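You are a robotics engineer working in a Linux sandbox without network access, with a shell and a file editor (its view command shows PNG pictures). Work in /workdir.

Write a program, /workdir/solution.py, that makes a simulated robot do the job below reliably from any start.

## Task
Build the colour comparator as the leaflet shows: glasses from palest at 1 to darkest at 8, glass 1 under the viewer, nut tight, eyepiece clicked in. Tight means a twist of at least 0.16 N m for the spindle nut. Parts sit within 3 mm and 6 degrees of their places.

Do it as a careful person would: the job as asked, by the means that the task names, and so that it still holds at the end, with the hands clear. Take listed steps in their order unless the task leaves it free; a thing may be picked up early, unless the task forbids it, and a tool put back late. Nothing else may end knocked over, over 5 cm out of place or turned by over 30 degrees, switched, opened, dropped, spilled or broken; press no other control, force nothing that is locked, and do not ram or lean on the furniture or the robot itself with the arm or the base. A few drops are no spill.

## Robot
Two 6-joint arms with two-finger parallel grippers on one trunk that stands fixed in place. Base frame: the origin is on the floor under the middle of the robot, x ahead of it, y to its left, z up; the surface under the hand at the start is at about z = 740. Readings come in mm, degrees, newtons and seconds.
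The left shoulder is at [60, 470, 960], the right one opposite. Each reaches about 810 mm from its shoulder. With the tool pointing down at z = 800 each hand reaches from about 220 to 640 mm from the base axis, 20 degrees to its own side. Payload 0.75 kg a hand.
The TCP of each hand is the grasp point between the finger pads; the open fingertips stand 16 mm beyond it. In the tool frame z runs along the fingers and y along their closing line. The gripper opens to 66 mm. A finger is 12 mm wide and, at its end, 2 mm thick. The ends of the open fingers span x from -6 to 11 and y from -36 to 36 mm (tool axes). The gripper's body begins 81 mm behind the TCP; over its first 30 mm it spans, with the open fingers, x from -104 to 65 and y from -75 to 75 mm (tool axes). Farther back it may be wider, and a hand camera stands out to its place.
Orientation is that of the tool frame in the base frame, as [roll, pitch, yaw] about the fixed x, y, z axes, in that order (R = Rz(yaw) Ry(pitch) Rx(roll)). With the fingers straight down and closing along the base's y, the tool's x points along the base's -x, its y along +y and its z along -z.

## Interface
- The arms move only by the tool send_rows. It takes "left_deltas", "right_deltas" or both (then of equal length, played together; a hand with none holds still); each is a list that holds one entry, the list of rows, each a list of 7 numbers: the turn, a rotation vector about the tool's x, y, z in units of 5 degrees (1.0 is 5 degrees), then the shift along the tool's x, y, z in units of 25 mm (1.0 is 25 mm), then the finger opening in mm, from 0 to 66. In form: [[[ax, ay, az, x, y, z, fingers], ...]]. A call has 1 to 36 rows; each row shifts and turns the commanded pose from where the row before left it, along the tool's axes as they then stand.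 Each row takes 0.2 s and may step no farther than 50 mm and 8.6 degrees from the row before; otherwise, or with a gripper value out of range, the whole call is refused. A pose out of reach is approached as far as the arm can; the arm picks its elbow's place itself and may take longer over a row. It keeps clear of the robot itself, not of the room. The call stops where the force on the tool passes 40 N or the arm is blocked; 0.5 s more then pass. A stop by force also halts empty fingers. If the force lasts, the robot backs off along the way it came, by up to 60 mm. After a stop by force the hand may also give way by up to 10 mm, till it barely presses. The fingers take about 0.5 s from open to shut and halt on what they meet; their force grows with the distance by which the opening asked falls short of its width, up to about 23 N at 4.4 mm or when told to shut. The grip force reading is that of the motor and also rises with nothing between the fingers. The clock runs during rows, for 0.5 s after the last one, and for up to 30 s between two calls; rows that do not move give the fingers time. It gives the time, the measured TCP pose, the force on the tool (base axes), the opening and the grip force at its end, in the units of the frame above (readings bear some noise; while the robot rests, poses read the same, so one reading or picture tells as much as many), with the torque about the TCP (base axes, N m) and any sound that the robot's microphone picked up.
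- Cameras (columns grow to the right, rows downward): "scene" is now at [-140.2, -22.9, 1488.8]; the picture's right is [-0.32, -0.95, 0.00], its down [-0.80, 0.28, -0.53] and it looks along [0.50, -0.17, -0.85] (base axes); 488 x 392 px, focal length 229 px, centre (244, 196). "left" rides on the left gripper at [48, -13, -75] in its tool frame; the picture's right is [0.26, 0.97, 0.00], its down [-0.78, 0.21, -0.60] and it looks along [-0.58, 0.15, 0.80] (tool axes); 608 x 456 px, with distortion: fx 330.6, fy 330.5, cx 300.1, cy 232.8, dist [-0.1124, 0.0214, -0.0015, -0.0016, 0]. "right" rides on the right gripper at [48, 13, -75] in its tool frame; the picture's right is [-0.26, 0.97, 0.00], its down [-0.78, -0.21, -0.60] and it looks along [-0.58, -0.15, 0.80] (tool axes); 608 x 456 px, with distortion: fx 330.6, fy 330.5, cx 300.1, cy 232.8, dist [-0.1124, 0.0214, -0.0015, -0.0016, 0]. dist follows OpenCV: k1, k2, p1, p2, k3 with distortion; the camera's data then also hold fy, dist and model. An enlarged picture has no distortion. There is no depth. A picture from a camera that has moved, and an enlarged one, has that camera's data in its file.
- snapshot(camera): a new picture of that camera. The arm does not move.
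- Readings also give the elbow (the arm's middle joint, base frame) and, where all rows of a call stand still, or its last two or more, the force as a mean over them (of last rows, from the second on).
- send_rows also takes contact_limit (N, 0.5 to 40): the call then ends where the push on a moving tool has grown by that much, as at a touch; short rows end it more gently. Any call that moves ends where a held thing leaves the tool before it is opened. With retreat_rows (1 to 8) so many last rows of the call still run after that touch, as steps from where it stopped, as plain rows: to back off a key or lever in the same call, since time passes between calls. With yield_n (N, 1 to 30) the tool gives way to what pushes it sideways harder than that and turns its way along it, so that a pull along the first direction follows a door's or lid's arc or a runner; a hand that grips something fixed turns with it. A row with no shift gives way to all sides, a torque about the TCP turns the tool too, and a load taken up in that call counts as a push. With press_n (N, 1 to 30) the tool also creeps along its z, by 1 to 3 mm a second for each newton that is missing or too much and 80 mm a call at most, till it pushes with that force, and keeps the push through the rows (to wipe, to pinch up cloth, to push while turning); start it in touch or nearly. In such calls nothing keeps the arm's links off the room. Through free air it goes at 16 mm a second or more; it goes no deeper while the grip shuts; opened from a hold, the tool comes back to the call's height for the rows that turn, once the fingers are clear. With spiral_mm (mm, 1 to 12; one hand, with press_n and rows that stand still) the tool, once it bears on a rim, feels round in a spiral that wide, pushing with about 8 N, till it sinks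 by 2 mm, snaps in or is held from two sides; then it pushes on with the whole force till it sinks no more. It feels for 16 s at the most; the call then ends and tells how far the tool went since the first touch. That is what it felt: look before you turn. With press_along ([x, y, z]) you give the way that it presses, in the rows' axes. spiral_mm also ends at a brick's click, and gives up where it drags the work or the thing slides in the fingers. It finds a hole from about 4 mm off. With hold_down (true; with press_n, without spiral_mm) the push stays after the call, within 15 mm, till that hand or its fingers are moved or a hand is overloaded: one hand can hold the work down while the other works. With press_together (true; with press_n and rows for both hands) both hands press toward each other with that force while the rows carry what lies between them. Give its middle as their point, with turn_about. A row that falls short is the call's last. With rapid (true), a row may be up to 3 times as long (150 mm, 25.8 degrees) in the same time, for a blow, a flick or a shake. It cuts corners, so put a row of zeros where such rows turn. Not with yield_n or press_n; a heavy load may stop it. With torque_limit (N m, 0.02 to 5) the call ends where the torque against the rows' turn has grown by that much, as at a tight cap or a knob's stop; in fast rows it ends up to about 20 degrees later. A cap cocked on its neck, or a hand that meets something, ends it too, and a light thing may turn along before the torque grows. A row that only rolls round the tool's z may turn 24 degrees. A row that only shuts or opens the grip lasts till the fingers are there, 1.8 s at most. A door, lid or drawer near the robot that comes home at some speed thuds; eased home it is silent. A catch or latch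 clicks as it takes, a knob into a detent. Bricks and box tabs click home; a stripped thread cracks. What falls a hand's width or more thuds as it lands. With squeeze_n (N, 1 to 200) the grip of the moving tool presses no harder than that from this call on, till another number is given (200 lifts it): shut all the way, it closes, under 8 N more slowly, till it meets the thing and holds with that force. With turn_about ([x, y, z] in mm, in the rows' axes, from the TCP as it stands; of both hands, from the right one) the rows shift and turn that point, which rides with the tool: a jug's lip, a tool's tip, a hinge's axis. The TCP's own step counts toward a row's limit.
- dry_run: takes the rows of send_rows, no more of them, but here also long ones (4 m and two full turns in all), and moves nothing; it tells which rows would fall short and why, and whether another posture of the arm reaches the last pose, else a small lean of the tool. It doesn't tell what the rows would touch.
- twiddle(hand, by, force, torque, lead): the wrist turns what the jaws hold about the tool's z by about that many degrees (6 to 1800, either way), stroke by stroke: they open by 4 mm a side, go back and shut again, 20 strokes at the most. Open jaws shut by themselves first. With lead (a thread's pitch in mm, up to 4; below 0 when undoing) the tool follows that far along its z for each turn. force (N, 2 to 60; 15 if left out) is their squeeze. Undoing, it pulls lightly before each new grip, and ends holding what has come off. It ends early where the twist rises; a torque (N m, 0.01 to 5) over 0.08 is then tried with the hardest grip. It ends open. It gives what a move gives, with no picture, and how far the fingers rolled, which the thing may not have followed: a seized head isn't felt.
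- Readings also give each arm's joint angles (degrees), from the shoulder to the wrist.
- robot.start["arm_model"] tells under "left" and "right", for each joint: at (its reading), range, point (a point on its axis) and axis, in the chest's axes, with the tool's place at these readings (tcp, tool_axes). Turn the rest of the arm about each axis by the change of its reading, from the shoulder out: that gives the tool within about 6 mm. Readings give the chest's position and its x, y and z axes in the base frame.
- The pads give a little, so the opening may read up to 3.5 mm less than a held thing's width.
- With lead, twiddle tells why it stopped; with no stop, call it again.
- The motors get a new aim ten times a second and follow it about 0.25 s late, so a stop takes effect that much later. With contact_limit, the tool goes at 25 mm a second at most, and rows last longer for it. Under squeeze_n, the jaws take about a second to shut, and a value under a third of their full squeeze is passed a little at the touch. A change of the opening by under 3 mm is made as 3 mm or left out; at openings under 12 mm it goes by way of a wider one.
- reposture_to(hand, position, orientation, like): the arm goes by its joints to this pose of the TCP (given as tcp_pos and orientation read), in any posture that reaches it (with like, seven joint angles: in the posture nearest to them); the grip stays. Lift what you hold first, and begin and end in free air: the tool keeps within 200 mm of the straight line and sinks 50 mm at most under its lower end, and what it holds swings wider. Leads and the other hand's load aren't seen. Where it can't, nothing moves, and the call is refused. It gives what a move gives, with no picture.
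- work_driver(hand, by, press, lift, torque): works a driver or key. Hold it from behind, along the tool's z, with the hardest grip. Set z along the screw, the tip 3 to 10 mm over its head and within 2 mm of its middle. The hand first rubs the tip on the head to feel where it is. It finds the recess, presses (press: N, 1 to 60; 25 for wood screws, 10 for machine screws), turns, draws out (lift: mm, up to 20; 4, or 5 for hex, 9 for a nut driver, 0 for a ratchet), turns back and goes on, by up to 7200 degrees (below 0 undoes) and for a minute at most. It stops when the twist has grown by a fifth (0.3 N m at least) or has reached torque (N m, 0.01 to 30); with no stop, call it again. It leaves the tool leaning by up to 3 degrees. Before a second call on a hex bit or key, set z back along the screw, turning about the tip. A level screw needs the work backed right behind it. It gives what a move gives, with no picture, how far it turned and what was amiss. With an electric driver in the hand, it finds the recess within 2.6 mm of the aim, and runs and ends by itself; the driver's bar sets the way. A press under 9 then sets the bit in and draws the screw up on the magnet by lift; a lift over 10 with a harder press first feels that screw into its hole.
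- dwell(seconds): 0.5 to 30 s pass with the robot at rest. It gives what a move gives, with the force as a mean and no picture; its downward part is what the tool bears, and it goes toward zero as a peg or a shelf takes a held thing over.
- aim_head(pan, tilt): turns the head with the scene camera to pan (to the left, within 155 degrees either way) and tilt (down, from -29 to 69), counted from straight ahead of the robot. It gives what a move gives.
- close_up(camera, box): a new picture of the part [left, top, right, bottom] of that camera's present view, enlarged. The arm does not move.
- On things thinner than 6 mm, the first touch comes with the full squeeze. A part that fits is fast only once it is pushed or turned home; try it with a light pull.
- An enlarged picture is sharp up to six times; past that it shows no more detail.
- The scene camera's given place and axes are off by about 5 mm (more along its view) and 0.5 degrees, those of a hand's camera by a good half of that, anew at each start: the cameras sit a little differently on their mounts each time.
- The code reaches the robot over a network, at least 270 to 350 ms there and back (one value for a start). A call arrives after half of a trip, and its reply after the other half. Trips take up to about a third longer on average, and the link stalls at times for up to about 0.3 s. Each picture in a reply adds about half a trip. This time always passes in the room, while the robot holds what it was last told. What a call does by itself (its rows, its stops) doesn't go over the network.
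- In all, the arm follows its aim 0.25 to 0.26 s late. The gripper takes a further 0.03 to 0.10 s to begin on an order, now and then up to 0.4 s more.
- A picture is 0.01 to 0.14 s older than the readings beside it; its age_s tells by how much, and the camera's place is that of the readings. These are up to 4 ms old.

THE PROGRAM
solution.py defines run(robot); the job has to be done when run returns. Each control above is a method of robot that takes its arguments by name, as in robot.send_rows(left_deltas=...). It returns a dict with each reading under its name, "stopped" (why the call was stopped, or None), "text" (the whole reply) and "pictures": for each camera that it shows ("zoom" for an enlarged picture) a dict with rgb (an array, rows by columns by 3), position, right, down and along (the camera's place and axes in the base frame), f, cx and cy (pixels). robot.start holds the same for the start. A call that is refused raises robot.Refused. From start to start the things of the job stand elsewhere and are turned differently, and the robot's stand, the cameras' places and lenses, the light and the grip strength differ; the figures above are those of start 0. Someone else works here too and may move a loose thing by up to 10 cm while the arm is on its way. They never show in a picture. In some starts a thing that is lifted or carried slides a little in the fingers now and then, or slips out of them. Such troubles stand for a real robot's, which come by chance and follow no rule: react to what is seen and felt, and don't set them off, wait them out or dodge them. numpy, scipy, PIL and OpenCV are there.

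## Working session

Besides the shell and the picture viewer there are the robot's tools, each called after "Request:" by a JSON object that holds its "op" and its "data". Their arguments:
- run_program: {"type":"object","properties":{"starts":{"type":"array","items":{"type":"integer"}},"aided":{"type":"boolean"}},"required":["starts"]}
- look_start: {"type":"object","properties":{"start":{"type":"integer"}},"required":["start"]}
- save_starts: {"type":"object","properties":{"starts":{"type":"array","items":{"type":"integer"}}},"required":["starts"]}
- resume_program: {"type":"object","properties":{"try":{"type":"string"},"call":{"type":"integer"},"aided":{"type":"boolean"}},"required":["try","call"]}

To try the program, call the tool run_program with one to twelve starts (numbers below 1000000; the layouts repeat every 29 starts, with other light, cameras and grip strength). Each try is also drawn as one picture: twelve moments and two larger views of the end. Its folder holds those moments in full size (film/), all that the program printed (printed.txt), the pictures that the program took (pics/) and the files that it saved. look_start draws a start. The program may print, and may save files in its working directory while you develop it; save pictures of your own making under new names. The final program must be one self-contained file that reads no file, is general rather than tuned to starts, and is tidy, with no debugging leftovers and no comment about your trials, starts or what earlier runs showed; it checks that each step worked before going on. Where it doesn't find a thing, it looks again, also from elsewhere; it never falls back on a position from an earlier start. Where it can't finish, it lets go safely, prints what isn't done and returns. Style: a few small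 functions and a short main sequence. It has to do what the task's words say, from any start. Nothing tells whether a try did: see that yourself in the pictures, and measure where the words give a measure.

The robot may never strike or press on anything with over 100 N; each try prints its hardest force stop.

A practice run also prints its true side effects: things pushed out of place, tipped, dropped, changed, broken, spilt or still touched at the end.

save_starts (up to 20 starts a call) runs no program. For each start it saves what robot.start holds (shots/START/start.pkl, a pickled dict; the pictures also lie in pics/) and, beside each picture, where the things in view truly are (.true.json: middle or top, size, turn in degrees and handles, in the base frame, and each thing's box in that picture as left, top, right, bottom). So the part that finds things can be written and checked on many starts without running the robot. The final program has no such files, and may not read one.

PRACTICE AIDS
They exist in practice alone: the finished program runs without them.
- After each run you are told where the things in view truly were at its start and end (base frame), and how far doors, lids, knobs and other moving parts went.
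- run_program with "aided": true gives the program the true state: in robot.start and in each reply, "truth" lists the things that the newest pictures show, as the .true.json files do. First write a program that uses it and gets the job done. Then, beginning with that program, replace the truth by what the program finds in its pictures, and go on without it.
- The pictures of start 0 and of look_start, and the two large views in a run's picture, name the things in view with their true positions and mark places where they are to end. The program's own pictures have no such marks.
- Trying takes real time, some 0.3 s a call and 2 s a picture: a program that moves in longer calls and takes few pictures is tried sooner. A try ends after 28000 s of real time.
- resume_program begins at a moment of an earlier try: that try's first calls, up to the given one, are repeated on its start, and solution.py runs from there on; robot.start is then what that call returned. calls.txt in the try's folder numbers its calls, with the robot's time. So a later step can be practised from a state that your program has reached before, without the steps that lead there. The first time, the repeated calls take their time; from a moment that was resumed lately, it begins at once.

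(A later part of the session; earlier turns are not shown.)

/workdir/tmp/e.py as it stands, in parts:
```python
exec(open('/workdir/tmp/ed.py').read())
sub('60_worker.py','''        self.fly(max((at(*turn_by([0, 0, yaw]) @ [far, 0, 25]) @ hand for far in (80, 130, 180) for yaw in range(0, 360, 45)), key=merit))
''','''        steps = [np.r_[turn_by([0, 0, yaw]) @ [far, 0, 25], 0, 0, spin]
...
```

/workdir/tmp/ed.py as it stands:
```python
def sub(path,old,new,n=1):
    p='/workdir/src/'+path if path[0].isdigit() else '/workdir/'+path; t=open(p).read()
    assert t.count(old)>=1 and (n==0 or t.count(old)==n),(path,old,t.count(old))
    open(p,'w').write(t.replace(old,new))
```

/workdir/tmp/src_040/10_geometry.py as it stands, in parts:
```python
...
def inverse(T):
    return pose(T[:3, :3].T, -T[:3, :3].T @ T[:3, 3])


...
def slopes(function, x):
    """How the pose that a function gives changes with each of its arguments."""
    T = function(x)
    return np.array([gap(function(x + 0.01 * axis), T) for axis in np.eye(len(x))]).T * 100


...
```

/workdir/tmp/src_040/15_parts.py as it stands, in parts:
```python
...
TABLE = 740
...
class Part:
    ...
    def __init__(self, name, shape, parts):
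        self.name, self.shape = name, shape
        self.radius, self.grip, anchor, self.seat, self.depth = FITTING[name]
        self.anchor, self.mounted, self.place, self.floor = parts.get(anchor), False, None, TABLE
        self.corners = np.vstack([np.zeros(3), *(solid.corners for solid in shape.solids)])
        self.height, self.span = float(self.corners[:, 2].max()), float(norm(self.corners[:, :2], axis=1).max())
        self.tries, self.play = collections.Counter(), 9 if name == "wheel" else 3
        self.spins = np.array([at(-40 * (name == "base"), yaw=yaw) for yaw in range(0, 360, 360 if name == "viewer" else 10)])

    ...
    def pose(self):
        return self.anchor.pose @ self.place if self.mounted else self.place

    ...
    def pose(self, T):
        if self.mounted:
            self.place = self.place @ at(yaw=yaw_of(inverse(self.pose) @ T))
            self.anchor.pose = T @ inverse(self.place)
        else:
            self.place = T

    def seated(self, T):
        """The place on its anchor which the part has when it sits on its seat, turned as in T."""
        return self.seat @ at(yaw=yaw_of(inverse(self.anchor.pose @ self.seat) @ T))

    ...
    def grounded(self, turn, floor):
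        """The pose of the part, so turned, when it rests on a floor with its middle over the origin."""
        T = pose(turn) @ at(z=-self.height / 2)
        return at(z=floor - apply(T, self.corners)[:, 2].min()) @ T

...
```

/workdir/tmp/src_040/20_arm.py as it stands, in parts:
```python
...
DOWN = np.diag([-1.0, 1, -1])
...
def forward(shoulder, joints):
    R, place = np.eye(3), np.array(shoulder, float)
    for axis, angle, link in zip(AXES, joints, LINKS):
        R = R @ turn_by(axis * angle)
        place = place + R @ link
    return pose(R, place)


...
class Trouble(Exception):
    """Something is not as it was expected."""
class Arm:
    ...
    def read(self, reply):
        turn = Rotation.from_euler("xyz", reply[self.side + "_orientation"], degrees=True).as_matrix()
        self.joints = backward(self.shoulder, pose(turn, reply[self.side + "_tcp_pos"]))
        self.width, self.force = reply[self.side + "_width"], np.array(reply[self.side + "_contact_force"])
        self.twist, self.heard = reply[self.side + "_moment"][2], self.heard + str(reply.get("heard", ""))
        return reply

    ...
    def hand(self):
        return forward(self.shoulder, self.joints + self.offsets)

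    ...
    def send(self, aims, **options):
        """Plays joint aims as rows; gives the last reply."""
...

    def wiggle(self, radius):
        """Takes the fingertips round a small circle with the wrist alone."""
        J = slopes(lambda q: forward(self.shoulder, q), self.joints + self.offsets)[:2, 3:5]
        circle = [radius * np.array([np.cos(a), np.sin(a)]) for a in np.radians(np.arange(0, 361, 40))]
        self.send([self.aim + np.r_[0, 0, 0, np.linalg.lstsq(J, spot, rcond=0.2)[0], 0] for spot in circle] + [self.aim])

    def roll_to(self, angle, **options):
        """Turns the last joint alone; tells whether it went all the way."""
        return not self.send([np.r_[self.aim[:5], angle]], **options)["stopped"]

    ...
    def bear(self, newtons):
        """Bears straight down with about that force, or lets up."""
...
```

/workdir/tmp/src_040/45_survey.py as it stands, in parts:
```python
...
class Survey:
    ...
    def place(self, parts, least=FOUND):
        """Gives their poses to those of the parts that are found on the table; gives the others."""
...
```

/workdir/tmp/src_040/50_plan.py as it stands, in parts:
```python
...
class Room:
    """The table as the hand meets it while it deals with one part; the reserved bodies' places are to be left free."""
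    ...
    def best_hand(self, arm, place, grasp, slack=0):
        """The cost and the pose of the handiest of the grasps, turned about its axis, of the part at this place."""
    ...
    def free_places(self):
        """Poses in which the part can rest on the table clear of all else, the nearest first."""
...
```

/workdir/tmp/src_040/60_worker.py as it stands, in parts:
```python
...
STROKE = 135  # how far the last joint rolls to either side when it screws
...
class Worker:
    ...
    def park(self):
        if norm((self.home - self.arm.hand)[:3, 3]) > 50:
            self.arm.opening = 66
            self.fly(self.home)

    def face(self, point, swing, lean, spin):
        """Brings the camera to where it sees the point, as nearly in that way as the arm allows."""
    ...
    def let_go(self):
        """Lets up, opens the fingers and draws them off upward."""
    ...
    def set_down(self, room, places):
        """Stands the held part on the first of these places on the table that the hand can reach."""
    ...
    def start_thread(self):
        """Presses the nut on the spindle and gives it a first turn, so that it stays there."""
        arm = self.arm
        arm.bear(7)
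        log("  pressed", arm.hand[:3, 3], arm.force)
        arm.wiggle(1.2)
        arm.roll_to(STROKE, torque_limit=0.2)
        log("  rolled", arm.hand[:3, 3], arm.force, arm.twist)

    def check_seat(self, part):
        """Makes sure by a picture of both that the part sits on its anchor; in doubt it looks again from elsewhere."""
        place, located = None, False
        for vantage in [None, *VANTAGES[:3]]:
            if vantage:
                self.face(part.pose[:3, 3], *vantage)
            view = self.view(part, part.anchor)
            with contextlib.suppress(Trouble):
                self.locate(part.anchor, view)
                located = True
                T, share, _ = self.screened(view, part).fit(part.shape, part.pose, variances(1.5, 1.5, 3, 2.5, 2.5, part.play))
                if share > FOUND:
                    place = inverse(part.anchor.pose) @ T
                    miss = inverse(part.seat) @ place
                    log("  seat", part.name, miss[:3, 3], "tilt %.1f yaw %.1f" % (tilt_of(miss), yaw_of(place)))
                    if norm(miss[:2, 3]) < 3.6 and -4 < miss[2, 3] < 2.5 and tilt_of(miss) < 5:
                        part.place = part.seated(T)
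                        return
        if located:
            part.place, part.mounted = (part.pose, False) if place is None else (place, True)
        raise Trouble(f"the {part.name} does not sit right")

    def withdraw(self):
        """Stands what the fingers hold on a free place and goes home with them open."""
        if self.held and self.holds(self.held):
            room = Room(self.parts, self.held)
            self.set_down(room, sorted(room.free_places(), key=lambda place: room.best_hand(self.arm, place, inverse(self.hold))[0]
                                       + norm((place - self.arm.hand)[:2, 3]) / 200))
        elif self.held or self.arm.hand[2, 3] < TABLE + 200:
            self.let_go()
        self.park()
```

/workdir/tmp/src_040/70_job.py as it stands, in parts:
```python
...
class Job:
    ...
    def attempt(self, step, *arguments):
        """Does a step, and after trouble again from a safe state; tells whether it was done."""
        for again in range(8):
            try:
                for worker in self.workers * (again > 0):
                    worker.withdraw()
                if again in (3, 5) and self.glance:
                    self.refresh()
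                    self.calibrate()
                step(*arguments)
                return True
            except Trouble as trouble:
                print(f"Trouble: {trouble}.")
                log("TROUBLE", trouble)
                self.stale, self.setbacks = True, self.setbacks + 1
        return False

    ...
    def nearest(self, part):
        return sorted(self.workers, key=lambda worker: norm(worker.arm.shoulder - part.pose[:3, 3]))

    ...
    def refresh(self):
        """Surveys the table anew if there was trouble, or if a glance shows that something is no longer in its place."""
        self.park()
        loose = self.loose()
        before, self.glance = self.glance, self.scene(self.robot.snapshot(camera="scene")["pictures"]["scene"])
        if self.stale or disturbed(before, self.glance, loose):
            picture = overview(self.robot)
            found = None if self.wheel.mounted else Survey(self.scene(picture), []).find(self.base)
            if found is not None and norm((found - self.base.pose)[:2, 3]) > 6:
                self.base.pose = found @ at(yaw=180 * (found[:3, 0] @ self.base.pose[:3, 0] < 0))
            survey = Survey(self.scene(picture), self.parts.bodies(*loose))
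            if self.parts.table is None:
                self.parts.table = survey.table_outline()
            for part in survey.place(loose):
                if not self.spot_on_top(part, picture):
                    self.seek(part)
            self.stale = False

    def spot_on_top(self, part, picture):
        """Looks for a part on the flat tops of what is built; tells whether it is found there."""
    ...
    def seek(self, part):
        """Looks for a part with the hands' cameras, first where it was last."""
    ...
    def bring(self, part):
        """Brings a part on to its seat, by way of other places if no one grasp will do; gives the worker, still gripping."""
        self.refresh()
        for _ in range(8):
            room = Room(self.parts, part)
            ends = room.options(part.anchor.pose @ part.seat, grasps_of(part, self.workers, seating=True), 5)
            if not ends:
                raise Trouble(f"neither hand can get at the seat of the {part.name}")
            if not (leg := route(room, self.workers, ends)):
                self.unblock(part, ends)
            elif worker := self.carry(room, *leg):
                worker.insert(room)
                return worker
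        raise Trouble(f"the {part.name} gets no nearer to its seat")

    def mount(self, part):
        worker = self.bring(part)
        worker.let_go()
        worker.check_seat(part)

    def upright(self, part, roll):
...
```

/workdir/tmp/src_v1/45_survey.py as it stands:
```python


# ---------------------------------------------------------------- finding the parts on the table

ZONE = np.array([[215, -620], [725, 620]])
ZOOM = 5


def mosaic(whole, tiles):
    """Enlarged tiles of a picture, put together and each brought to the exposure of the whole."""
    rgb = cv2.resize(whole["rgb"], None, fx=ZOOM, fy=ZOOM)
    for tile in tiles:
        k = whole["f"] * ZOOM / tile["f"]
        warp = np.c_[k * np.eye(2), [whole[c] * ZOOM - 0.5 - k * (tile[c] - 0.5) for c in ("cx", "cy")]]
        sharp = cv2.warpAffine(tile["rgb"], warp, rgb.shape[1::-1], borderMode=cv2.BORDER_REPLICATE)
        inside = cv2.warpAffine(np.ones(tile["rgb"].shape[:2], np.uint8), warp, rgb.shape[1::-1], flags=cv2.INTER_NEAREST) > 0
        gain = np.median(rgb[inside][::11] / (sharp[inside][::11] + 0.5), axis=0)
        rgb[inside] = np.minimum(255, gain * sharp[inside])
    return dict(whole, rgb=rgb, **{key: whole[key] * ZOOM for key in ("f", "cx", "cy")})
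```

```bash
cd /workdir && for s in 40 48 28 41 29 36; do echo "=== $s"; grep "TRIAL\|lifted\|TROUBLE\|STOPPED" runs/041_start$s/out.txt | grep -v "neither\|no place" | sed 's/  */ /g; s/\[ /[/g; s/\. \]/]/g; s/\.\]/]/g; s/\. / /g' | cut -c1-260; done
```

```text
=== 40
TRIAL 0 r 3 | land [-3.9 2.1 88 0] [-3.5 1.6 0.1] | wig None [-3.5 1.7 -0.5] F 11 | roll [-0.9 3.1 88 1] [-1.3 3.9 -0.4] 0.08 | tug 8.2 8.6 [0.1 0.1 90 1] | rise 11.4 F -8 [1.1 -0.9 102 2]
 lifted [4.1 -4.9 138 5] 26.2
TRIAL 1 r 3 | land [-2.9 1.1 88 1] [-2.7 1.7 0] | wig [0 -0.6 88 0] [-0.8 0.7 -0.3] F 20 | roll [0 -0.6 87 0] [-0.6 1.4 -2.3] 0.04 | tug 1.6 0.7 [0 0.4 87 0] | rise 0.6 F -14 [0 0.7 88 0]
 lifted [0 -1.3 109 2] 26.2
TRIAL 2 r 4.5 | land [-1 4.7 86 5] [-1.2 4.2 -1.2] | wig None [-0 5.7 -7.2] F 6 | roll [8 12.7 71 39] [6.5 13.4 -11.3] 0.21 | tug 6.0 9.0 [12 11.7 76 39] | rise 5.8 F -7 [13 10.7 82 39]
 lifted [15 11.7 118 41] 26.2
TROUBLE the base stands otherwise than was thought
=== 48
TRIAL 0 r 3 | land [-3 -2 88 0] [-2.1 -1.9 -0.1] | wig None [-2.4 -2.2 -1] F 11 | roll [-7 2 87 5] [-6.4 2.3 -3.3] 0.05 | tug 3.5 0.8 [0.2 0.7 89 1] | rise 6.9 F -8 [-0.8 -0.3 96 1]
 lifted [1.2 -0.3 126 1] 26.2
 [110] send_rows STOPPED: stopped in row 17 (right hand): the torque grew by the amount asked; the commanded pose is now the measured one
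TRIAL 1 r 3 | land [-4.8 -0.3 88 0] [-3.6 -1.4 -0.1] | wig [-7.8 -3.3 79 23] [-5.9 -3.7 -4.6] F 10 | roll [-17.6 12.4 66 50] [-18.3 7.9 -15.3] 0.06 | tug 9.8 3.6 [-19.6 12.4 64 50] | rise 4.4 F -8 [-21.6 11.4 69 51]
 lifted [-16.6 14.4 101 49] 26.2
TRIAL 2 r 4.5 | land [-4.6 3.4 82 29] [-4.9 1.5 1.9] | wig None [-6.9 1.1 -0.8] F 9 | roll [-7.6 13.4 68 72] [-10.3 10.2 -6.1] 0.13 | tug 9.4 4.0 [-8.6 14.4 68 72] | rise 5.6 F -7 [-12.6 14.4 74 73]
 lifted [-12.6 16.4 112 37] 26.2
TRIAL 3 r 4.5 | land [-5.6 1.4 80 36] [-6.1 1.5 1.2] | wig [-3.6 -1.6 74 39] [-4.5 -1.9 -4.5] F 13 | roll [-8.8 20 59 108] [-14.7 5.7 -19.1] 0.19 | tug 8.2 5.7 [-9.8 21 58 108] | rise 2.3 F -6 [-11.8 21 62 109]
 lifted [-14.8 23 110 72] 23.7
TROUBLE the nut is not in the fingers
=== 28
TRIAL 0 r 3 | land [4.9 -1.2 87 2] [2.8 0.2 -0.3] | wig None [0.8 -4 -12.3] F 5 | roll [1.9 -8.2 87 5] [-0.9 -7.8 -15.9] 0.06 | tug 7.6 7.7 [0.9 -10.2 90 5] | rise 9.8 F -7 [-1.1 -12.2 100 5]
 lifted [1.9 -4.2 137 4] 23.0
TROUBLE the nut is not in the fingers
=== 41
TRIAL 0 r 3 | land [-0.2 -0.2 88 0] [1 -2.9 0.5] | wig None [0.9 -2.8 -2.7] F 7 | roll [-0.2 -0.2 87 0] [0.6 -1 -5.8] 0.01 | tug 0.8 0.3 [0.8 -0.2 87 0] | rise 4.1 F -18 [0.5 -0.2 88 0]
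 lifted [-0.5 -1.2 110 0] 26.2
TRIAL 1 r 3 | land [0.5 -0.2 88 0] [0.5 -2.7 0.7] | wig [0.5 -0.2 88 0] [0.8 -2.9 0] F 7 | roll [0.5 -0.2 87 0] [0.6 -2.2 -1.6] 0.05 | tug 0.4 0.4 [0.5 -0.2 87 0] | rise 0.8 F -16 [0.2 -0.1 87 0]
 lifted [-0.8 -1.1 107 4] 26.2
TRIAL 2 r 4.5 | land [-1.8 -3.1 88 1] [-1.4 -4.7 0.6] | wig None [-0.8 -5.5 -2.1] F 10 | roll [-11.8 7.9 74 49] [-11.1 3.7 -9.5] 0.07 | tug 7.2 5.3 [-11.8 7.9 76 50] | rise 6.6 F -6 [-11.8 6.9 83 50]
 lifted [-11.8 1.9 119 53] 26.2
TROUBLE the base stands otherwise than was thought
TRIAL 0 r 3 | land [-1.8 -4.1 86 4] [-1.3 -5.3 -0.1] | wig None [-3.8 -6.5 -2.8] F 7 | roll [-9.8 7.9 79 23] [-10.4 5.8 -4.7] 0.13 | tug 7.3 8.1 [-7.8 8.9 81 23] | rise 8.8 F -8 [-6.8 11.9 91 22]
 lifted [-4.8 12.9 121 27] 26.2
TROUBLE the base stands otherwise than was thought
TRIAL 0 r 3 | land [0.2 3.9 85 10] [1.1 2.9 -0.4] | wig None [0.3 1.8 -4.4] F 8 | roll [0.2 -0.1 87 0] [0.3 -3.5 -7.4] 0.1 | tug 4.8 1.9 [-0.1 -0.1 87 0] | rise 10.6 F -19 [-0.1 1.9 92 2]
 lifted [-5.4 -7 109 6] 26.2
TRIAL 1 r 3 | land [1.6 3 88 1] [2.2 2.3 0.2] | wig [-0.4 -0 88 0] [-0 -0.2 -0.9] F 7 | roll [-0.4 -0 87 0] [-0.1 -2.3 -2.5] 0.1 | tug 2.4 0.4 [-0.1 -0.1 87 0] | rise 2.4 F -19 [-0.4 1 89 1]
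 lifted [-3.7 -2 113 1] 26.2
TRIAL 2 r 4.5 | land [-3.7 -4 87 3] [-2.7 -5 -0] | wig None [-2.8 -5.6 -1.4] F 16 | roll [-5.7 7 83 13] [-6.4 5.5 -2.8] 0.09 | tug 9.0 6.9 [-6.7 6 83 13] | rise 7.3 F -8 [-6.7 6 91 14]
 lifted [-9.7 -4 119 15] 26.2
TRIAL 3 r 4.5 | land [-1.7 -3 87 3] [-2 -3.9 0.6] | wig [-0.7 -9 72 42] [-1.1 -9.5 -9.6] F 1 | roll [-14.7 15 45 96] [-14.3 -0.1 -32.9] 0.17 | tug 8.9 6.4 [-18.7 15 44 97] | rise 19.1 F -2 [-16.7 16 64 96]
 lifted [-21.7 2 96 65] 26.2
TROUBLE the right hand does not settle over its place
=== 29
TRIAL 0 r 3 | land [-3.7 3 87 1] [-1.8 2 -0] | wig None [-1.9 2.2 -2.5] F 15 | roll [-3.7 3 84 12] [-3.2 1.2 -8.3] 0.03 | tug 7.7 8.3 [-4.7 3 89 10] | rise 5.7 F -7 [-5.7 2 95 10]
 lifted [-0.7 8 130 11] 26.0
TRIAL 1 r 3 | land [-5.7 2 83 12] [-4.4 1 -3.8] | wig [-6.7 1 84 10] [-5.3 -0.1 -6.2] F 9 | roll [-11 14 66 73] [-15.7 3.3 -21.6] 0.24 | tug 4.3 4.2 [-11 14 66 74] | rise 5.6 F -6 [-11 15 72 74]
 lifted [-17 20 104 58] 22.8
TROUBLE the nut is not in the fingers
=== 36
TRIAL 0 r 3 | land [0 0.2 88 0] [2.1 -0.2 0.1] | wig None [2.1 -0.2 0.1] F 11 | roll [0 0.2 87 0] [0.8 -0.2 -0.5] 0.03 | tug 0.3 0.3 [0 0.2 87 0] | rise 0.2 F -15 [-0.3 0.4 87 0]
 lifted [2.7 1.4 108 1] 26.2
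TRIAL 1 r 3 | land [-0.3 0.4 88 0] [2.3 0.1 0.1] | wig [-0.3 0.4 88 0] [2.4 0.1 -0.4] F 6 | roll [-0.3 0.4 87 0] [0.7 -0.8 -1.4] 0.05 | tug 2.1 0.4 [0.3 0.7 87 0] | rise 2.3 F -16 [-0 -0.1 89 1]
 lifted [-2.4 -3.8 105 3] 26.2
TRIAL 2 r 4.5 | land [-5.4 -1.8 87 1] [-3.9 -2.1 -0.1] | wig None [-3.9 -2.1 -0.1] F 13 | roll [-12.4 5.2 81 11] [-11.9 4.6 -4.9] 0.13 | tug 5.6 9.0 [-13.4 6.2 82 11] | rise 3.4 F -6 [-14.4 6.2 86 11]
 lifted [-11.4 12.2 122 11] 26.2
TRIAL 3 r 4.5 | land [-6.4 -2.8 86 5] [-4.5 -2.8 -0.3] | wig [-6.4 -4.8 86 6] [-4.8 -5.8 -0.9] F 3 | roll [-14.7 4.5 78 26] [-16.1 1.6 -3.6] 0.21 | tug 6.6 9.4 [-19.7 3.5 75 27] | rise 1.2 F -6 [-22.7 0.5 77 28]
 lifted [-19.7 4.5 115 5] 26.2
TRIAL 4 r 2 | land [-2.7 1.5 88 2] [-1.2 2.2 0.8] | wig None [-2.3 0.8 0.3] F 12 | roll [-2.7 2.5 84 29] [-6.3 -5 -7.5] 0.04 | tug 4.7 9.6 [-0.7 1.5 90 29] | rise 17.8 F -4 [0.3 2.5 109 28]
 lifted [0.3 2.5 139 6] 23.8
 [270] send_rows STOPPED: stopped in row 12 (right hand): the torque grew by the amount asked; the commanded pose is now the measured one
TRIAL 5 r 2 | land [-1.7 3.5 87 5] [-0.6 2.3 1.3] | wig [-0.7 -0.5 88 0] [-0.2 -3.1 -7] F 2 | roll [-0.7 0.5 87 0] [-8 -4.8 -10.2] -0.08 | tug 0.7 0.8 [-0.7 0.5 87 0] | rise 3.7 F -16 [0.9 -0.3 90 1]
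 lifted [19 -5.6 106 11] 19.9
TROUBLE the nut is not in the fingers
TROUBLE the nut lies the other way round
TRIAL 0 r 3 | land [0 0.4 88 0] [0.9 -1.1 0.2] | wig None [1.1 -1.1 -0.2] F 18 | roll [0 0.4 87 0] [0.2 -0.2 -1.5] 0.03 | tug 0.3 1.0 [0 -0.6 87 0] | rise 1.9 F -14 [0.2 0.1 89 1]
 lifted [1.2 -1.9 108 0] 26.2
TRIAL 1 r 3 | land [0.2 -3.9 88 0] [1.4 -4.3 0.3] | wig [0.2 -6.9 86 5] [2.1 -7.3 -0.9] F 5 | roll [-2.8 -5.9 87 6] [-1.9 -6.6 -0.3] 0.01 | tug 7.7 8.9 [0.2 -5.9 91 6] | rise 11.3 F -7 [1.2 -3.9 102 5]
 lifted [3.2 -2.9 133 3] 26.2
```

```bash
cd /workdir && sed -n 60,220p src/50_plan.py; grep -v "^       \|find\|lower" runs/041_start40/out.txt | tail -22 | cut -c1-170;  grep -v "^       \|find\|lower" runs/041_start48/out.txt | tail -14 | cut -c1-170
```

```text
def headroom(part):
    """How far above its grasp the hand waits to look at the part."""
    return min(part.height - part.grip, 20) + 26


def opening_for(part):
    return min(66, round(2 * part.radius + 11))


def effort(arm, hands, rise):
    """The cost of hand poses that are reached from that far above."""
    return np.maximum(arm.strain(hands), arm.strain(at(z=rise) @ hands)) + 6 * (1 + hands[..., 2, 2])


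class Room:
    """The table as the hand meets it while it deals with one part; the reserved bodies' places are to be left free."""

    def __init__(self, kit, part, bodies=None, reserved=()):
        bodies = kit.bodies(part) if bodies is None else bodies
        self.kit, self.part, self.points, self.taken = kit, part, hand_points(opening_for(part)), [*bodies, *reserved]
        self.tight, self.roomy = Relief(bodies, 3), Relief(bodies, 10)

    def best_hand(self, arm, place, grasp, slack=0):
        """The cost and the pose of the handiest of the grasps, turned about its axis, of the part at this place."""
        hands = place @ self.part.spins @ grasp
        hands = hands[(np.abs(hands[:, 2, 1]) < 0.25) & (hands[:, 2, 2] < -0.4)]
        costs, best = effort(arm, hands, headroom(self.part)) if len(hands) else [], (np.inf, None)
        for k in np.argsort(costs):
            if costs[k] >= best[0]:
                break
            points = apply(hands[k], self.points) + [0, 0, slack]
            if arm.off_body(points) and self.tight.clearance(points) > 1:
                cost = costs[k] + 2 * (self.roomy.clearance(points) < 1) + max(0, points[:, 0].max() - 640) / 8
                best = min(best, (cost, hands[k]), key=lambda option: option[0])
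        return best

    def options(self, place, grasps, slack=0):
        """The cost and the hand's pose for each of the grasps that will do at this place."""
        found = {grasp: self.best_hand(grasp.worker.arm, place, grasp_of(self.part, *grasp[1:]), slack) for grasp in grasps}
        return {grasp: (cost + 1.5 * self.part.tries[grasp], hand) for grasp, (cost, hand) in found.items() if cost < np.inf}

    def picks(self, workers):
        return self.options(self.part.pose, grasps_of(self.part, workers), 5 * self.part.mounted)

    def free_places(self):
        """Poses in which the part can rest on the table clear of all else, the nearest first."""
        part, relief = self.part, Relief(self.taken, 10)
        reach = max(part.span, part.height / 2)
        radii = np.linspace(0, 17 + 0.8 * reach, 8)
        disc = np.array([[r * np.cos(a), r * np.sin(a), TABLE] for r in radii for a in np.arange(0, 6.3, 0.15)])
        spots = [at(x, y) for x in np.arange(275 + reach, 610 - reach, 35) for y in range(-525, 526, 35)]
        spots = [spot for spot in spots if self.kit.margin([spot[:, 3]]) > 40 + reach / 2 and relief.clearance(apply(spot, disc)) > -1]
        spots.sort(key=lambda spot: norm((spot - part.pose)[:2, 3]))
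        if part.name == "viewer":
            return [spot @ part.resting(yaw) for spot in spots for yaw in range(0, 360, 60)]
        lying = [spot @ part.resting(yaw, 88) for spot in spots[:10] for yaw in range(0, 360, 45)] if tilt_of(part.pose) > 45 else []
        return [spot @ part.resting() for spot in spots] + lying


def route(room, workers, ends):
    """The first leg of the cheapest way to where ends are the costs of putting the part; with no ends, to any free place.

    Gives the grasp, the hand's pose for the pick and, unless that is the last leg, where to leave the part; or None."""
    part, grasps = room.part, grasps_of(room.part, workers)
    picks, onward = room.picks(workers), {grasp: (cost, None) for grasp, (cost, _) in ends.items()}
    if picks and min((picks[grasp][0] + onward[grasp][0] for grasp in picks.keys() & onward.keys()), default=np.inf) > RELAY + 1:
        stops = [(place, room.options(place, grasps)) for place in room.free_places()]
        for place, stop in stops * 2:
            rest = min((cost + onward[grasp][0] for grasp, (cost, _) in stop.items() if grasp in onward), default=np.inf) if ends else 0
            for grasp, (cost, _) in stop.items():
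                total = RELAY + norm((place - part.pose)[:2, 3]) / 200 + cost + rest
                if total < onward.get(grasp, [np.inf])[0]:
                    onward[grasp] = total, place
    grasp = min((grasp for grasp in picks if grasp in onward), key=lambda grasp: picks[grasp][0] + onward[grasp][0], default=None)
    if grasp is None:
        return None
    log("  route", part.name, grasp.worker.arm.side, grasp[1:], "cost %.1f + %.1f" % (picks[grasp][0], onward[grasp][0]), None if onward[grasp][1] is None else (onward[grasp][1][:3, 3].round(), round(tilt_of(onward[grasp][1]))))
    return grasp, picks[grasp][1], onward[grasp][1]


def towed(base, shift):
    """The poses through which the base goes when it is pulled by its spindle; its far end trails."""
    way, step = [base.pose], np.r_[shift, 0] / 5
    for _ in range(5):
        turn = np.degrees(np.cross(-40 * way[-1][:3, 0], step)[2] / (85 ** 2 + 40 ** 2))
        way.append(at(*step) @ way[-1] @ at(-40, yaw=turn) @ at(40))
    return np.array(way)


def beside(base, points):
    """How far the points lie from the base's block when it has that pose."""
    return norm(np.maximum(np.abs(apply(inverse(base), points)[:, :2]) - [105, 66], 0), axis=1)


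def in_the_way(parts, way):
    """The loose parts to which the base would come too near on this way."""
    margins = np.linspace(8, 18 + 0.1 * norm((way[-1] - way[0])[:2, 3]), len(way))

    def distances(part):
        rim = apply(part.pose, part.corners) if part.name != "viewer" else apply(part.pose, part.shape.points)
        return np.array([beside(T, rim).min() for T in way])

    near = {part: distances(part) for part in parts.values() if part.anchor and norm((part.pose - way[-1])[:2, 3]) < 330}
    return [part for part, distance in near.items() if np.any(distance < np.minimum(margins, distance[0] - 3))]


def on_base(part):
    return on_base(part.anchor) @ part.seat if part.anchor else np.eye(4)


def shut_in(parts, workers, place):
    """The loose parts near the base at which no hand will safely get when their turn comes, with the base at that place."""
    order, found = list(parts.values()), []
    for k, part in enumerate(order):
        if part.anchor and norm((part.pose - place)[:2, 3]) < 300:
            built = [body for other in order[:k] for x in (0, 8) for body in other.bodies(at(x) @ place @ on_base(other))]
            room = Room(parts, part, built + [body for other in order[k + 1:] for body in other.bodies()])
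            if not room.options(at(4) @ part.pose, grasps_of(part, workers)):
                found.append(part)
    return found


def seating_costs(parts, workers, places):
    """How hard it is for the arms to bring the parts to their seats, for each of these places of the base."""
    middle = np.array([spot for spot in itertools.product(range(330, 531, 20), range(-160, 161, 20), [TABLE])
                       if all(norm((spot - worker.arm.shoulder)[:2]) < 700 for worker in workers) and parts.margin(np.array([spot])) > 68])
    costs, order, rooms = 0, list(parts.values())[1:], np.array([beside(place, middle) for place in places])
    for k, part in enumerate(order):
        crowd = sum(norm((other.pose[:3, 3] - middle)[:, :2], axis=1) < part.span + other.span + 20 for other in order[k + 1:])
        handover, options = RELAY + np.min(8 * crowd + 100 * (rooms < part.span + 35), axis=1), []
        for worker, lean, flip in grasps_of(part, workers, seating=True):
            if lean in (0, -24, -48, 24 * (part.name == "viewer")):
                hands = places[:, None] @ on_base(part) @ part.spins[::3] @ grasp_of(part, lean, flip)
                far = norm((part.pose[:3, 3] - worker.arm.shoulder)[:2]) > 720
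                options.append(effort(worker.arm, hands, part.depth + 30).min(1) + handover * far)
        costs += np.min(options, axis=0) * (1 if part.name in ("nut", "viewer", "eyepiece") else 0.4)
    return costs


def best_tow(parts, workers, toll):
    """The shift of the base that makes the job easiest, if that is worth the toll, and the parts that have to make way for it."""
    shifts = np.array(list(itertools.product(range(0, -181, -20), range(-160, 161, 20))))
    ways, moved = np.array([towed(parts["base"], shift) for shift in shifts]), shifts.any(1)
    costs = seating_costs(parts, workers, np.array([at(12 * far) @ way[-1] for way, far in zip(ways, moved)]))
    costs += toll * moved + norm(shifts, axis=1) / 50 + [3 * len(in_the_way(parts, way)) for way in ways]
    feet = [apply(way[-1], parts["base"].shape.solids[0].corners) for way in ways]
    costs[[far and (foot[:, 0].min() < 265 or parts.margin(foot) < 5) for foot, far in zip(feet, moved)]] = np.inf
    stuck = functools.cache(lambda part: part.tries["aside"] > 1 or not Room(parts, part).picks(workers))
    best = np.inf, None, None
    for k in np.argsort(costs):
        if costs[k] < best[0]:
            near = in_the_way(parts, ways[k])
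            shut = [part for part in shut_in(parts, workers, ways[k, -1]) if part not in near]
            cost = costs[k] + 3 * len(shut) + 50 * sum(map(stuck, near + shut))
            best = min(best, (cost, shifts[k], [part for part in near + shut if not stuck(part)]), key=lambda plan: plan[0])
    if best[1] is None:
        raise Trouble("the base cannot be brought within reach")
    log("  tow", best[1], "cost %.1f, staying %.1f" % (best[0], costs[~moved][0]), [part.name for part in best[2]])
    return best[1:]
  fit023 base     share 0.73 n 243 inn [ 0.5 -0.4  0.4 -0.1  0.   0.2] sd [4.8 4.8 1.7 0.4 0.4 3. ] 0.3s
TRIAL 0 r 3 | land [-3.9  2.1 88.   0. ] [-3.5  1.6  0.1] | wig None [-3.5  1.7 -0.5] F 11 | roll [-0.9  3.1 88.   1. ] [-1.3  3.9 -0.4] 0.08 | tug 8.2 8.6 [ 0.1  0.1 90.
   lifted [  4.1  -4.9 138.    5. ] 26.2
  fit024 nut      share 0.93 n 76 inn [-0.2  0.4 -0.6 -1.3 -0.5 -0.2] sd [0.4 1.2 1.  1.5 0.6 1.5] 0.0s
  fit025 base     share 0.74 n 240 inn [ 0.2  0.1  0.2 -0.1  0.   0. ] sd [4.5 4.5 1.3 0.4 0.4 3. ] 0.3s
TRIAL 1 r 3 | land [-2.9  1.1 88.   1. ] [-2.7  1.7  0. ] | wig [ 0.  -0.6 88.   0. ] [-0.8  0.7 -0.3] F 20 | roll [ 0.  -0.6 87.   0. ] [-0.6  1.4 -2.3] 0.04 | tug 1.6 0
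   lifted [  0.   -1.3 109.    2. ] 26.2
  fit026 nut      share 0.92 n 76 inn [-0.2 -0.5  1.8  0.6 -0.  -0.1] sd [0.4 1.2 1.  1.5 0.6 1.5] 0.1s
  fit027 base     share 0.75 n 255 inn [-2.   2.9  0.1 -0.1  0.1  1.5] sd [4.4 4.4 1.2 0.4 0.4 3. ] 0.3s
TRIAL 2 r 4.5 | land [-1.   4.7 86.   5. ] [-1.2  4.2 -1.2] | wig None [-0.   5.7 -7.2] F 6 | roll [ 8.  12.7 71.  39. ] [  6.5  13.4 -11.3] 0.21 | tug 6.0 9.0 [12.  11.7
   lifted [ 15.   11.7 118.   41. ] 26.2
  fit028 nut      share 0.31 n 82 inn [ 0.5  1.3  1.4 -1.4  0.2  0.4] sd [0.4 1.2 1.  1.5 0.6 1.5] 0.1s
  fit029 nut      share 0.59 n 79 inn [  0.1   0.1   3.6 -20.8  -0.5   3. ] sd [0.6 4.  4.  8.  1.  3. ] 0.1s
  fit030 base     share 0.76 n 234 inn [-0.1  0.1  0.1 -0.   0.1 -0. ] sd [4.3 4.3 1.1 0.4 0.4 3. ] 0.3s
TROUBLE the base stands otherwise than was thought
TROUBLE there is no place to put the nut down
TROUBLE there is no place to put the nut down
TROUBLE there is no place to put the nut down
TROUBLE there is no place to put the nut down
TROUBLE there is no place to put the nut down
TROUBLE there is no place to put the nut down
TROUBLE there is no place to put the nut down
  fit029 nut      share 0.48 n 81 inn [-1.2  0.4  1.8  0.1 -0.8  0.5] sd [3.6 1.7 4.  3.6 7.3 2.8] 0.1s
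  fit030 base     share 0.86 n 162 inn [-1.  -1.2 -0.2  0.  -0.1 -0.7] sd [4.3 4.3 1.3 0.4 0.4 3. ] 0.3s
TRIAL 3 r 4.5 | land [-5.6  1.4 80.  36. ] [-6.1  1.5  1.2] | wig [-3.6 -1.6 74.  39. ] [-4.5 -1.9 -4.5] F 13 | roll [ -8.8  20.   59.  108. ] [-14.7   5.7 -19.1] 0.19 | 
   lifted [-14.8  23.  110.   72. ] 23.7
  fit031 nut      share 0.47 n 67 inn [-0.9 -0.7  1.   0.5 -0.4  0.2] sd [1.1 0.6 1.  0.9 1.4 1.4] 0.1s
  fit032 nut      share 0.38 n 57 inn [-1.5 -0.6  4.   0.6 -2.3 -0.4] sd [3.7 1.7 4.  3.5 7.4 2.8] 0.1s
TROUBLE the nut is not in the fingers
TROUBLE there is no place to put the nut down
TROUBLE there is no place to put the nut down
TROUBLE there is no place to put the nut down
TROUBLE there is no place to put the nut down
TROUBLE there is no place to put the nut down
TROUBLE there is no place to put the nut down
TROUBLE there is no place to put the nut down
```

```bash
cd /workdir && cat src/45_survey.py
```

```text
# ---------------------------------------------------------------- finding the parts on the table

ZOOM, PITCH = 5, 2.5
ZONE = np.stack(np.meshgrid(np.arange(225, 730, PITCH), np.arange(-625, 626, PITCH), TABLE, indexing="ij"), -1)[:, :, 0]

# By part, in the order of search: its colour as a multiple of the table's, and the height and size of that patch.
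LOOKS = {"base": ((1.71, 1.35, 1.01), 34, 45), "wheel": ((1.2, 1.01, 0.88), 6, 30), "viewer": ((0.6, 0.89, 0.78), 24, 20),
         "cell": ((1.08, 0.63, 0.38), 30, 11), "shield": ((0.33, 0.29, 0.27), 35, 16), "cover": ((0.72, 0.66, 0.61), 10, 8),
         "eyepiece": ((0.43, 0.37, 0.32), 25, 9), "nut": ((1.57, 1.04, 0.33), 13, 8), "filter": ((0.45, 0.56, 1.04), 11, 8),
         "white": ((1.98, 1.64, 1.38), 12, 4), "cream": ((1.95, 1.51, 0.9), 12, 4), "yellow": ((1.91, 1.38, 0.26), 12, 4),
         "gold": ((1.57, 0.92, 0.28), 12, 4), "orange": ((1.71, 0.55, 0.29), 12, 4), "red": ((1.23, 0.34, 0.3), 12, 4),
         "brown": ((0.68, 0.38, 0.31), 12, 4), "black": ((0.42, 0.35, 0.31), 12, 4)}


def mosaic(whole, tiles):
    """Enlarged tiles of a picture, put together and each brought to the exposure of the whole."""
    rgb = cv2.resize(whole["rgb"], None, fx=ZOOM, fy=ZOOM)
    for tile in tiles:
        k = whole["f"] * ZOOM / tile["f"]
        warp = np.c_[k * np.eye(2), [whole[c] * ZOOM - 0.5 - k * (tile[c] - 0.5) for c in ("cx", "cy")]]
        sharp = cv2.warpAffine(tile["rgb"], warp, rgb.shape[1::-1], borderMode=cv2.BORDER_REPLICATE)
        inside = cv2.warpAffine(np.ones(tile["rgb"].shape[:2], np.uint8), warp, rgb.shape[1::-1], flags=cv2.INTER_NEAREST) > 0
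        gain = np.median(rgb[inside][::11] / (sharp[inside][::11] + 0.5), axis=0)
        rgb[inside] = np.minimum(255, gain * sharp[inside])
    return dict(whole, rgb=rgb, **{key: whole[key] * ZOOM for key in ("f", "cx", "cy")})


def overview(robot):
    """A sharp picture of the whole table from the head."""
    whole = robot.snapshot(camera="scene")["pictures"]["scene"]
    size = np.array(whole["rgb"].shape[1::-1])
    tile, pixels = size // ZOOM, View(whole, camera_pose(whole)).pixels(ZONE[::10, ::10] + [0, 0, 20]).reshape(-1, 2)
    low, high = (pixels.min(0) - 4).clip(0, size), (pixels.max(0) + 4).clip(0, size)
    starts = [np.linspace(a, b - side, 1 + int((b - a) / side)).round() for a, b, side in zip(low, high, tile)]
    boxes = [np.r_[corner, corner + tile].astype(int).tolist() for corner in itertools.product(*starts)]
    return mosaic(whole, [robot.close_up(camera="scene", box=box)["pictures"]["zoom"] for box in boxes])


class Survey:
    """A view of the table, in which loose parts are sought by their colours and then told by their edges."""

    def __init__(self, view, bodies):
        self.view, self.free = view, np.ones(view.rgb.shape[:2], np.float32)
        self.rule_out(bodies)
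        spots = view.pixels(ZONE[::3, ::3]).astype(np.float32)
        self.table = np.median(cv2.remap(view.rgb, spots, None, 0)[cv2.remap(self.free, spots, None, 0) > 0], axis=0)
        self.outside = self.off_table()

    def off_table(self):
        """What lies round the table, and the unknown wide things that reach over it from the picture's border."""
        rgb = np.where(self.free[..., None] > 0, self.view.rgb, self.table.astype(np.uint8))
        tint = np.log((cv2.resize(rgb, None, fx=0.25, fy=0.25, interpolation=cv2.INTER_AREA) + 10.0) / (self.table + 10))
        foreign = ((tint.std(2) > 0.075) | (tint.mean(2) < -0.35)).astype(np.uint8)
        foreign = cv2.morphologyEx(foreign, cv2.MORPH_CLOSE, np.ones((3, 3)))
        kernel = np.ones((int(25 * self.view.scale(at(*self.view.on_plane(self.view.size / 2, TABLE)[0]))) | 1,) * 2)
        labels = cv2.connectedComponents(cv2.erode(foreign, kernel))[1]
        outer = np.isin(labels, np.r_[labels[[0, -1]].ravel(), labels[:, [0, -1]].ravel()]) & (labels > 0)
        top = max(cv2.findContours(1 - foreign, cv2.RETR_EXTERNAL, cv2.CHAIN_APPROX_SIMPLE)[0], key=cv2.contourArea)
        outer = cv2.dilate(outer.astype(np.uint8), kernel) | cv2.fillConvexPoly(np.ones_like(foreign), cv2.convexHull(top), 0)
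        return cv2.resize(outer, self.view.size.tolist()) > 0

    def table_outline(self):
        top = max(cv2.findContours((~self.outside).astype(np.uint8), cv2.RETR_EXTERNAL, cv2.CHAIN_APPROX_SIMPLE)[0], key=cv2.contourArea)
        return self.view.on_plane(cv2.approxPolyDP(top, 5, True)[:, 0], TABLE)[:, :2].astype(np.float32)

    def rule_out(self, bodies):
        self.view.screens += bodies
        for solid, T in bodies:
            pixels = self.view.pixels(apply(T, solid.corners)).clip(-9999, 9999).round().astype(np.int32)
            cv2.fillConvexPoly(self.free, cv2.convexHull(pixels), 0)

    def hunches(self, name, height):
        """The places on the table where a patch of the part's colour shows at that height, and how clearly."""
        colour, _, size = LOOKS[name]
        spots = self.view.pixels(ZONE + [0, 0, height]).astype(np.float32)
        misfit = np.log((cv2.remap(self.view.rgb, spots, None, cv2.INTER_LINEAR) / self.table + 0.3) / np.add(colour, 0.3))
        free = self.free if size >= 20 else self.free * ~self.outside
        like = np.exp(-misfit.mean(2) ** 2 / 0.08 - misfit.var(2) / 0.004) * cv2.remap(free, spots, None, 0)
        like = cv2.GaussianBlur(like, (0, 0), 0.7 * size / PITCH) - 0.6 * cv2.blur(like, (int(8 * size / PITCH),) * 2)
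        for _ in range(12):
            best = np.unravel_index(like.argmax(), like.shape)
            if like[best] > 0.15:
                yield like[best], ZONE[best]
            cv2.circle(like, np.array(best[::-1]).tolist(), int((12 + 2 * size) / PITCH), 0, -1)

    def match(self, part, stances):
        """The merit and the pose of the best fit of the part in one of these stances, also turned end for end."""
        _, height, size = LOOKS[part.name]
        step, patches, rough = 1.2 + size / 15, [apply(T, [0, 0, height]) for T in stances], []
        for clarity, spot in self.hunches(part.name, patches[0][2] - TABLE):
            starts = [at(*(spot - patch)[:2]) @ T for T, patch in zip(stances, patches)]
            rough += [(score + 0.3 * clarity, clarity, T) for score, T in self.view.search(part.shape, starts, 8 + size, step, 2)]
        found = [(0, None)]
        for _, clarity, T in sorted(rough, key=lambda item: -item[0])[:3]:
            middle = at(*part.middle(T))
            for twin in [T, middle @ at(yaw=180) @ inverse(middle) @ T][:len(stances)]:
                fit, share, _ = self.view.refine(part.shape, twin, twin, variances(8, 8, 0.2, 0.3, 0.3, 10), 2 * step)
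                sharpness = self.view.sharpness(part.shape, fit, 1)
                found.append(((share + sharpness + 0.5 * clarity) / 2.5, fit))
                log("      ", part.name, "%.2f %.2f %.2f" % (share, sharpness, clarity), fit[:3, 3], round(tilt_of(fit)), round(yaw_of(fit)))
        return max(found, key=lambda item: item[0])

    def find(self, part, floor=TABLE, least=FOUND):
        """The part's pose on that floor, upright or fallen over, or None."""
        yaws = {"base": range(0, 360, 6), "viewer": range(0, 360, 8), "wheel": range(0, 45, 5)}.get(part.name, [0])
        merit, T = self.match(part, [part.resting(yaw, 0, floor) for yaw in yaws])
        for tilt, yaws in [(88, range(0, 360, 15))] * (part.span < 25) + [(180, [0])] * (part.name == "eyepiece"):
            if merit < 0.72:
                rival, fallen = self.match(part, [part.resting(yaw, tilt, floor) for yaw in yaws])
                merit, T = (rival, fallen) if rival > merit + 0.03 else (merit, T)
        log("   find", part.name, floor, round(merit, 2))
        return T if merit > least else None

    def place(self, parts, least=FOUND):
        """Gives their poses to those of the parts that are found on the table; gives the others."""
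        missing = []
        for part in sorted(parts, key=lambda part: list(LOOKS).index(part.name)):
            T = self.find(part, TABLE, least)
            if T is None:
                missing.append(part)
            else:
                part.found_at(T, TABLE)
                self.rule_out(part.bodies())
        return missing


def disturbed(before, after, parts):
    """Whether the place of any of these parts looks different in two views from the same camera pose."""
    change = np.log(after.tone / before.tone)
    change = np.abs(change - np.median(change, axis=(0, 1))).max(2)
    spots = [after.pixels(apply(part.pose, part.shape.points))[None].astype(np.float32) for part in parts]
    log("  glance", [(part.name, round(float(x), 3)) for part, pixels in zip(parts, spots) if (x := np.percentile(cv2.remap(change, pixels, None, 0), 75)) > 0.025])
    return any(np.percentile(cv2.remap(change, pixels, None, 0), 75) > 0.05 for pixels in spots)


def tabbed_cup(view, wheel):
    """The number of the cup, from 0, beside which the green tab shows, or None."""
    patch = list(itertools.product(range(15, 23), range(-4, 5), [0]))
    spots = view.pixels([apply(wheel @ cup, patch) for cup in CUPS]).astype(np.float32)
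    red, green, blue = np.moveaxis(cv2.remap(view.rgb, spots, None, 0).astype(float), -1, 0)
    counts = np.sum(green > 1.3 * np.maximum(red, blue) + 5, axis=1)
    log("  tab", counts)
    return counts.argmax() if counts.max() > 4 + 3 * np.sort(counts)[-2] else None


def turned_over(view, part):
    """Whether a part whose ends differ shows the other way round; the cell is told by its white cap, the nut by its boss."""
    mark = Shape().drum(13.65, 3.7, 15, rims=[], sides=False).ring(8.6, 0) if part.name == "nut" else part.shape

    def likeness(T):
        T = view.fit(part.shape, T, variances(5, 5, 1.5, 1, 1, 3))[0]
        if part.name == "cell":
            return view.whiteness(apply(T, [[0, 0, z] for z in range(70, 74)]) + [0, 0, 16])
        return view.sharpness(mark, T, 0.4) or 0.42

    doubtful = part.name in ("nut", "eyepiece") or part.name == "cell" and tilt_of(part.pose) > 45
    return doubtful and not part.mounted and likeness(part.twin(part.pose)) > max(0.4, likeness(part.pose) + 0.08)
```

```bash
cd /workdir && cat tmp/ed.py; cat > tmp/a.py <<'E'
exec(open('/workdir/tmp/ed.py').read())
sub('20_arm.py','''    def wiggle(self, radius):
        """Takes the fingertips round a small circle with the wrist alone."""
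        J = slopes(lambda q: forward(self.shoulder, q), self.joints + self.offsets)[:2, 3:5]
        circle = [radius * np.array([np.cos(a), np.sin(a)]) for a in np.radians(np.arange(0, 361, 40))]
        self.send([self.aim + np.r_[0, 0, 0, np.linalg.lstsq(J, spot, rcond=0.2)[0], 0] for spot in circle] + [self.aim])
''','''    def swayed(self, spots):
        """The aims that take the fingertips aside to these spots with the wrist alone, and back."""
        J = slopes(lambda q: forward(self.shoulder, q), self.joints + self.offsets)[:2, 3:5]
        return [self.aim + np.r_[0, 0, 0, np.linalg.lstsq(J, spot, rcond=0.2)[0], 0] for spot in [*spots, (0, 0)]]

    def wiggle(self, radius):
        self.send(self.swayed(radius * np.array([np.cos(a), np.sin(a)]) for a in np.radians(np.arange(0, 361, 40))))

    def caught(self):
        """Touches down, lets up and tugs to all sides; tells whether something holds the fingertips back."""
        self.bear(4)
        self.bear(0)
        ends = []
        for aim in self.swayed([(5, 0), (-5, 0), (0, 5), (0, -5)]):
            self.send([aim, aim])
            ends.append(self.hand[:2, 3])
        log("  tug %.1f %.1f" % (norm(ends[0] - ends[1]), norm(ends[2] - ends[3])), self.hand[:3, 3])
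        return min(norm(ends[0] - ends[1]), norm(ends[2] - ends[3])) < 3
''')
sub('60_worker.py','''        """Presses the nut on the spindle and gives it a first turn, so that it stays there."""
        arm = self.arm
        arm.bear(7)
        log("  pressed", arm.hand[:3, 3], arm.force)
        arm.wiggle(1.2)
        arm.roll_to(STROKE, torque_limit=0.2)
        log("  rolled", arm.hand[:3, 3], arm.force, arm.twist)
''','''        """Feels the nut on to the spindle and gives it a first turn, so that it stays there."""
        arm = self.arm
        if any(arm.caught() for _ in range(3)):
            arm.bear(7)
            log("  pressed", arm.hand[:3, 3], arm.force)
            arm.roll_to(STROKE, torque_limit=0.2)
            log("  rolled", arm.hand[:3, 3], arm.force, arm.twist)
            if arm.caught():
                return
            arm.roll_to(-STROKE)
        raise Trouble("the nut does not take on the spindle")
''')
sub('60_worker.py','''                        part.place = part.seated(T)
                        return
''','''                        part.place, part.checked = part.seated(T), True
                        return
''')
sub('60_worker.py','''        place, located = None, False
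        for vantage''','''        place, located, part.checked = None, False, False
        for vantage''')
sub('60_worker.py','''            room = Room(self.parts, self.held)
            self.set_down(room, sorted(room.free_places(), key=lambda place: room.best_hand(self.arm, place, inverse(self.hold))[0]
                                       + norm((place - self.arm.hand)[:2, 3]) / 200))
''','''            room, askew = Room(self.parts, self.held), self.held.grounded(DOWN @ self.hold[:3, :3], TABLE + 4)
            places = sorted(room.free_places(), key=lambda place: room.best_hand(self.arm, place, inverse(self.hold))[0]
                            + norm((place - self.arm.hand)[:2, 3]) / 200)
            self.set_down(room, places + [at(*place[:2, 3]) @ askew for place in places])
''')
sub('15_parts.py','''        self.anchor, self.mounted, self.place, self.floor = parts.get(anchor), False, None, TABLE
''','''        self.anchor, self.mounted, self.checked, self.place, self.floor = parts.get(anchor), False, False, None, TABLE
''')
sub('70_job.py','''                if not self.spot_on_top(part, picture):
                    self.seek(part)
            self.stale = False
''','''                if not (self.spot_on_seat(part) or self.spot_on_top(part, picture)):
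                    self.seek(part)
            self.stale = False

    def spot_on_seat(self, part):
        """Looks whether a part that was last over its seat has stayed there."""
        if part.pose is None or norm((part.pose - part.anchor.pose @ part.seat)[:2, 3]) > 20:
            return False
        part.mounted, part.place = True, part.seated(part.pose)
        worker = self.park(self.nearest(part)[0])
        worker.face(part.pose[:3, 3], 0, 10, 0)
        with contextlib.suppress(Trouble):
            worker.check_seat(part)
        return part.mounted
''')
sub('70_job.py','''        self.refresh()
        for _ in range(8):
            room = Room(self.parts, part)
''','''        for _ in range(8):
            room = Room(self.parts, part)
''')
sub('70_job.py','''        worker = self.bring(part)
        worker.let_go()
        worker.check_seat(part)
''','''        self.refresh()
        if not part.checked:
            worker = self.bring(part)
            worker.let_go()
            worker.check_seat(part)
''')
E
python - < tmp/a.py
```

```text
def sub(path,old,new,n=1):
    p='/workdir/src/'+path if path[0].isdigit() else '/workdir/'+path; t=open(p).read()
    assert t.count(old)>=1 and (n==0 or t.count(old)==n),(path,old,t.count(old))
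    open(p,'w').write(t.replace(old,new))
```

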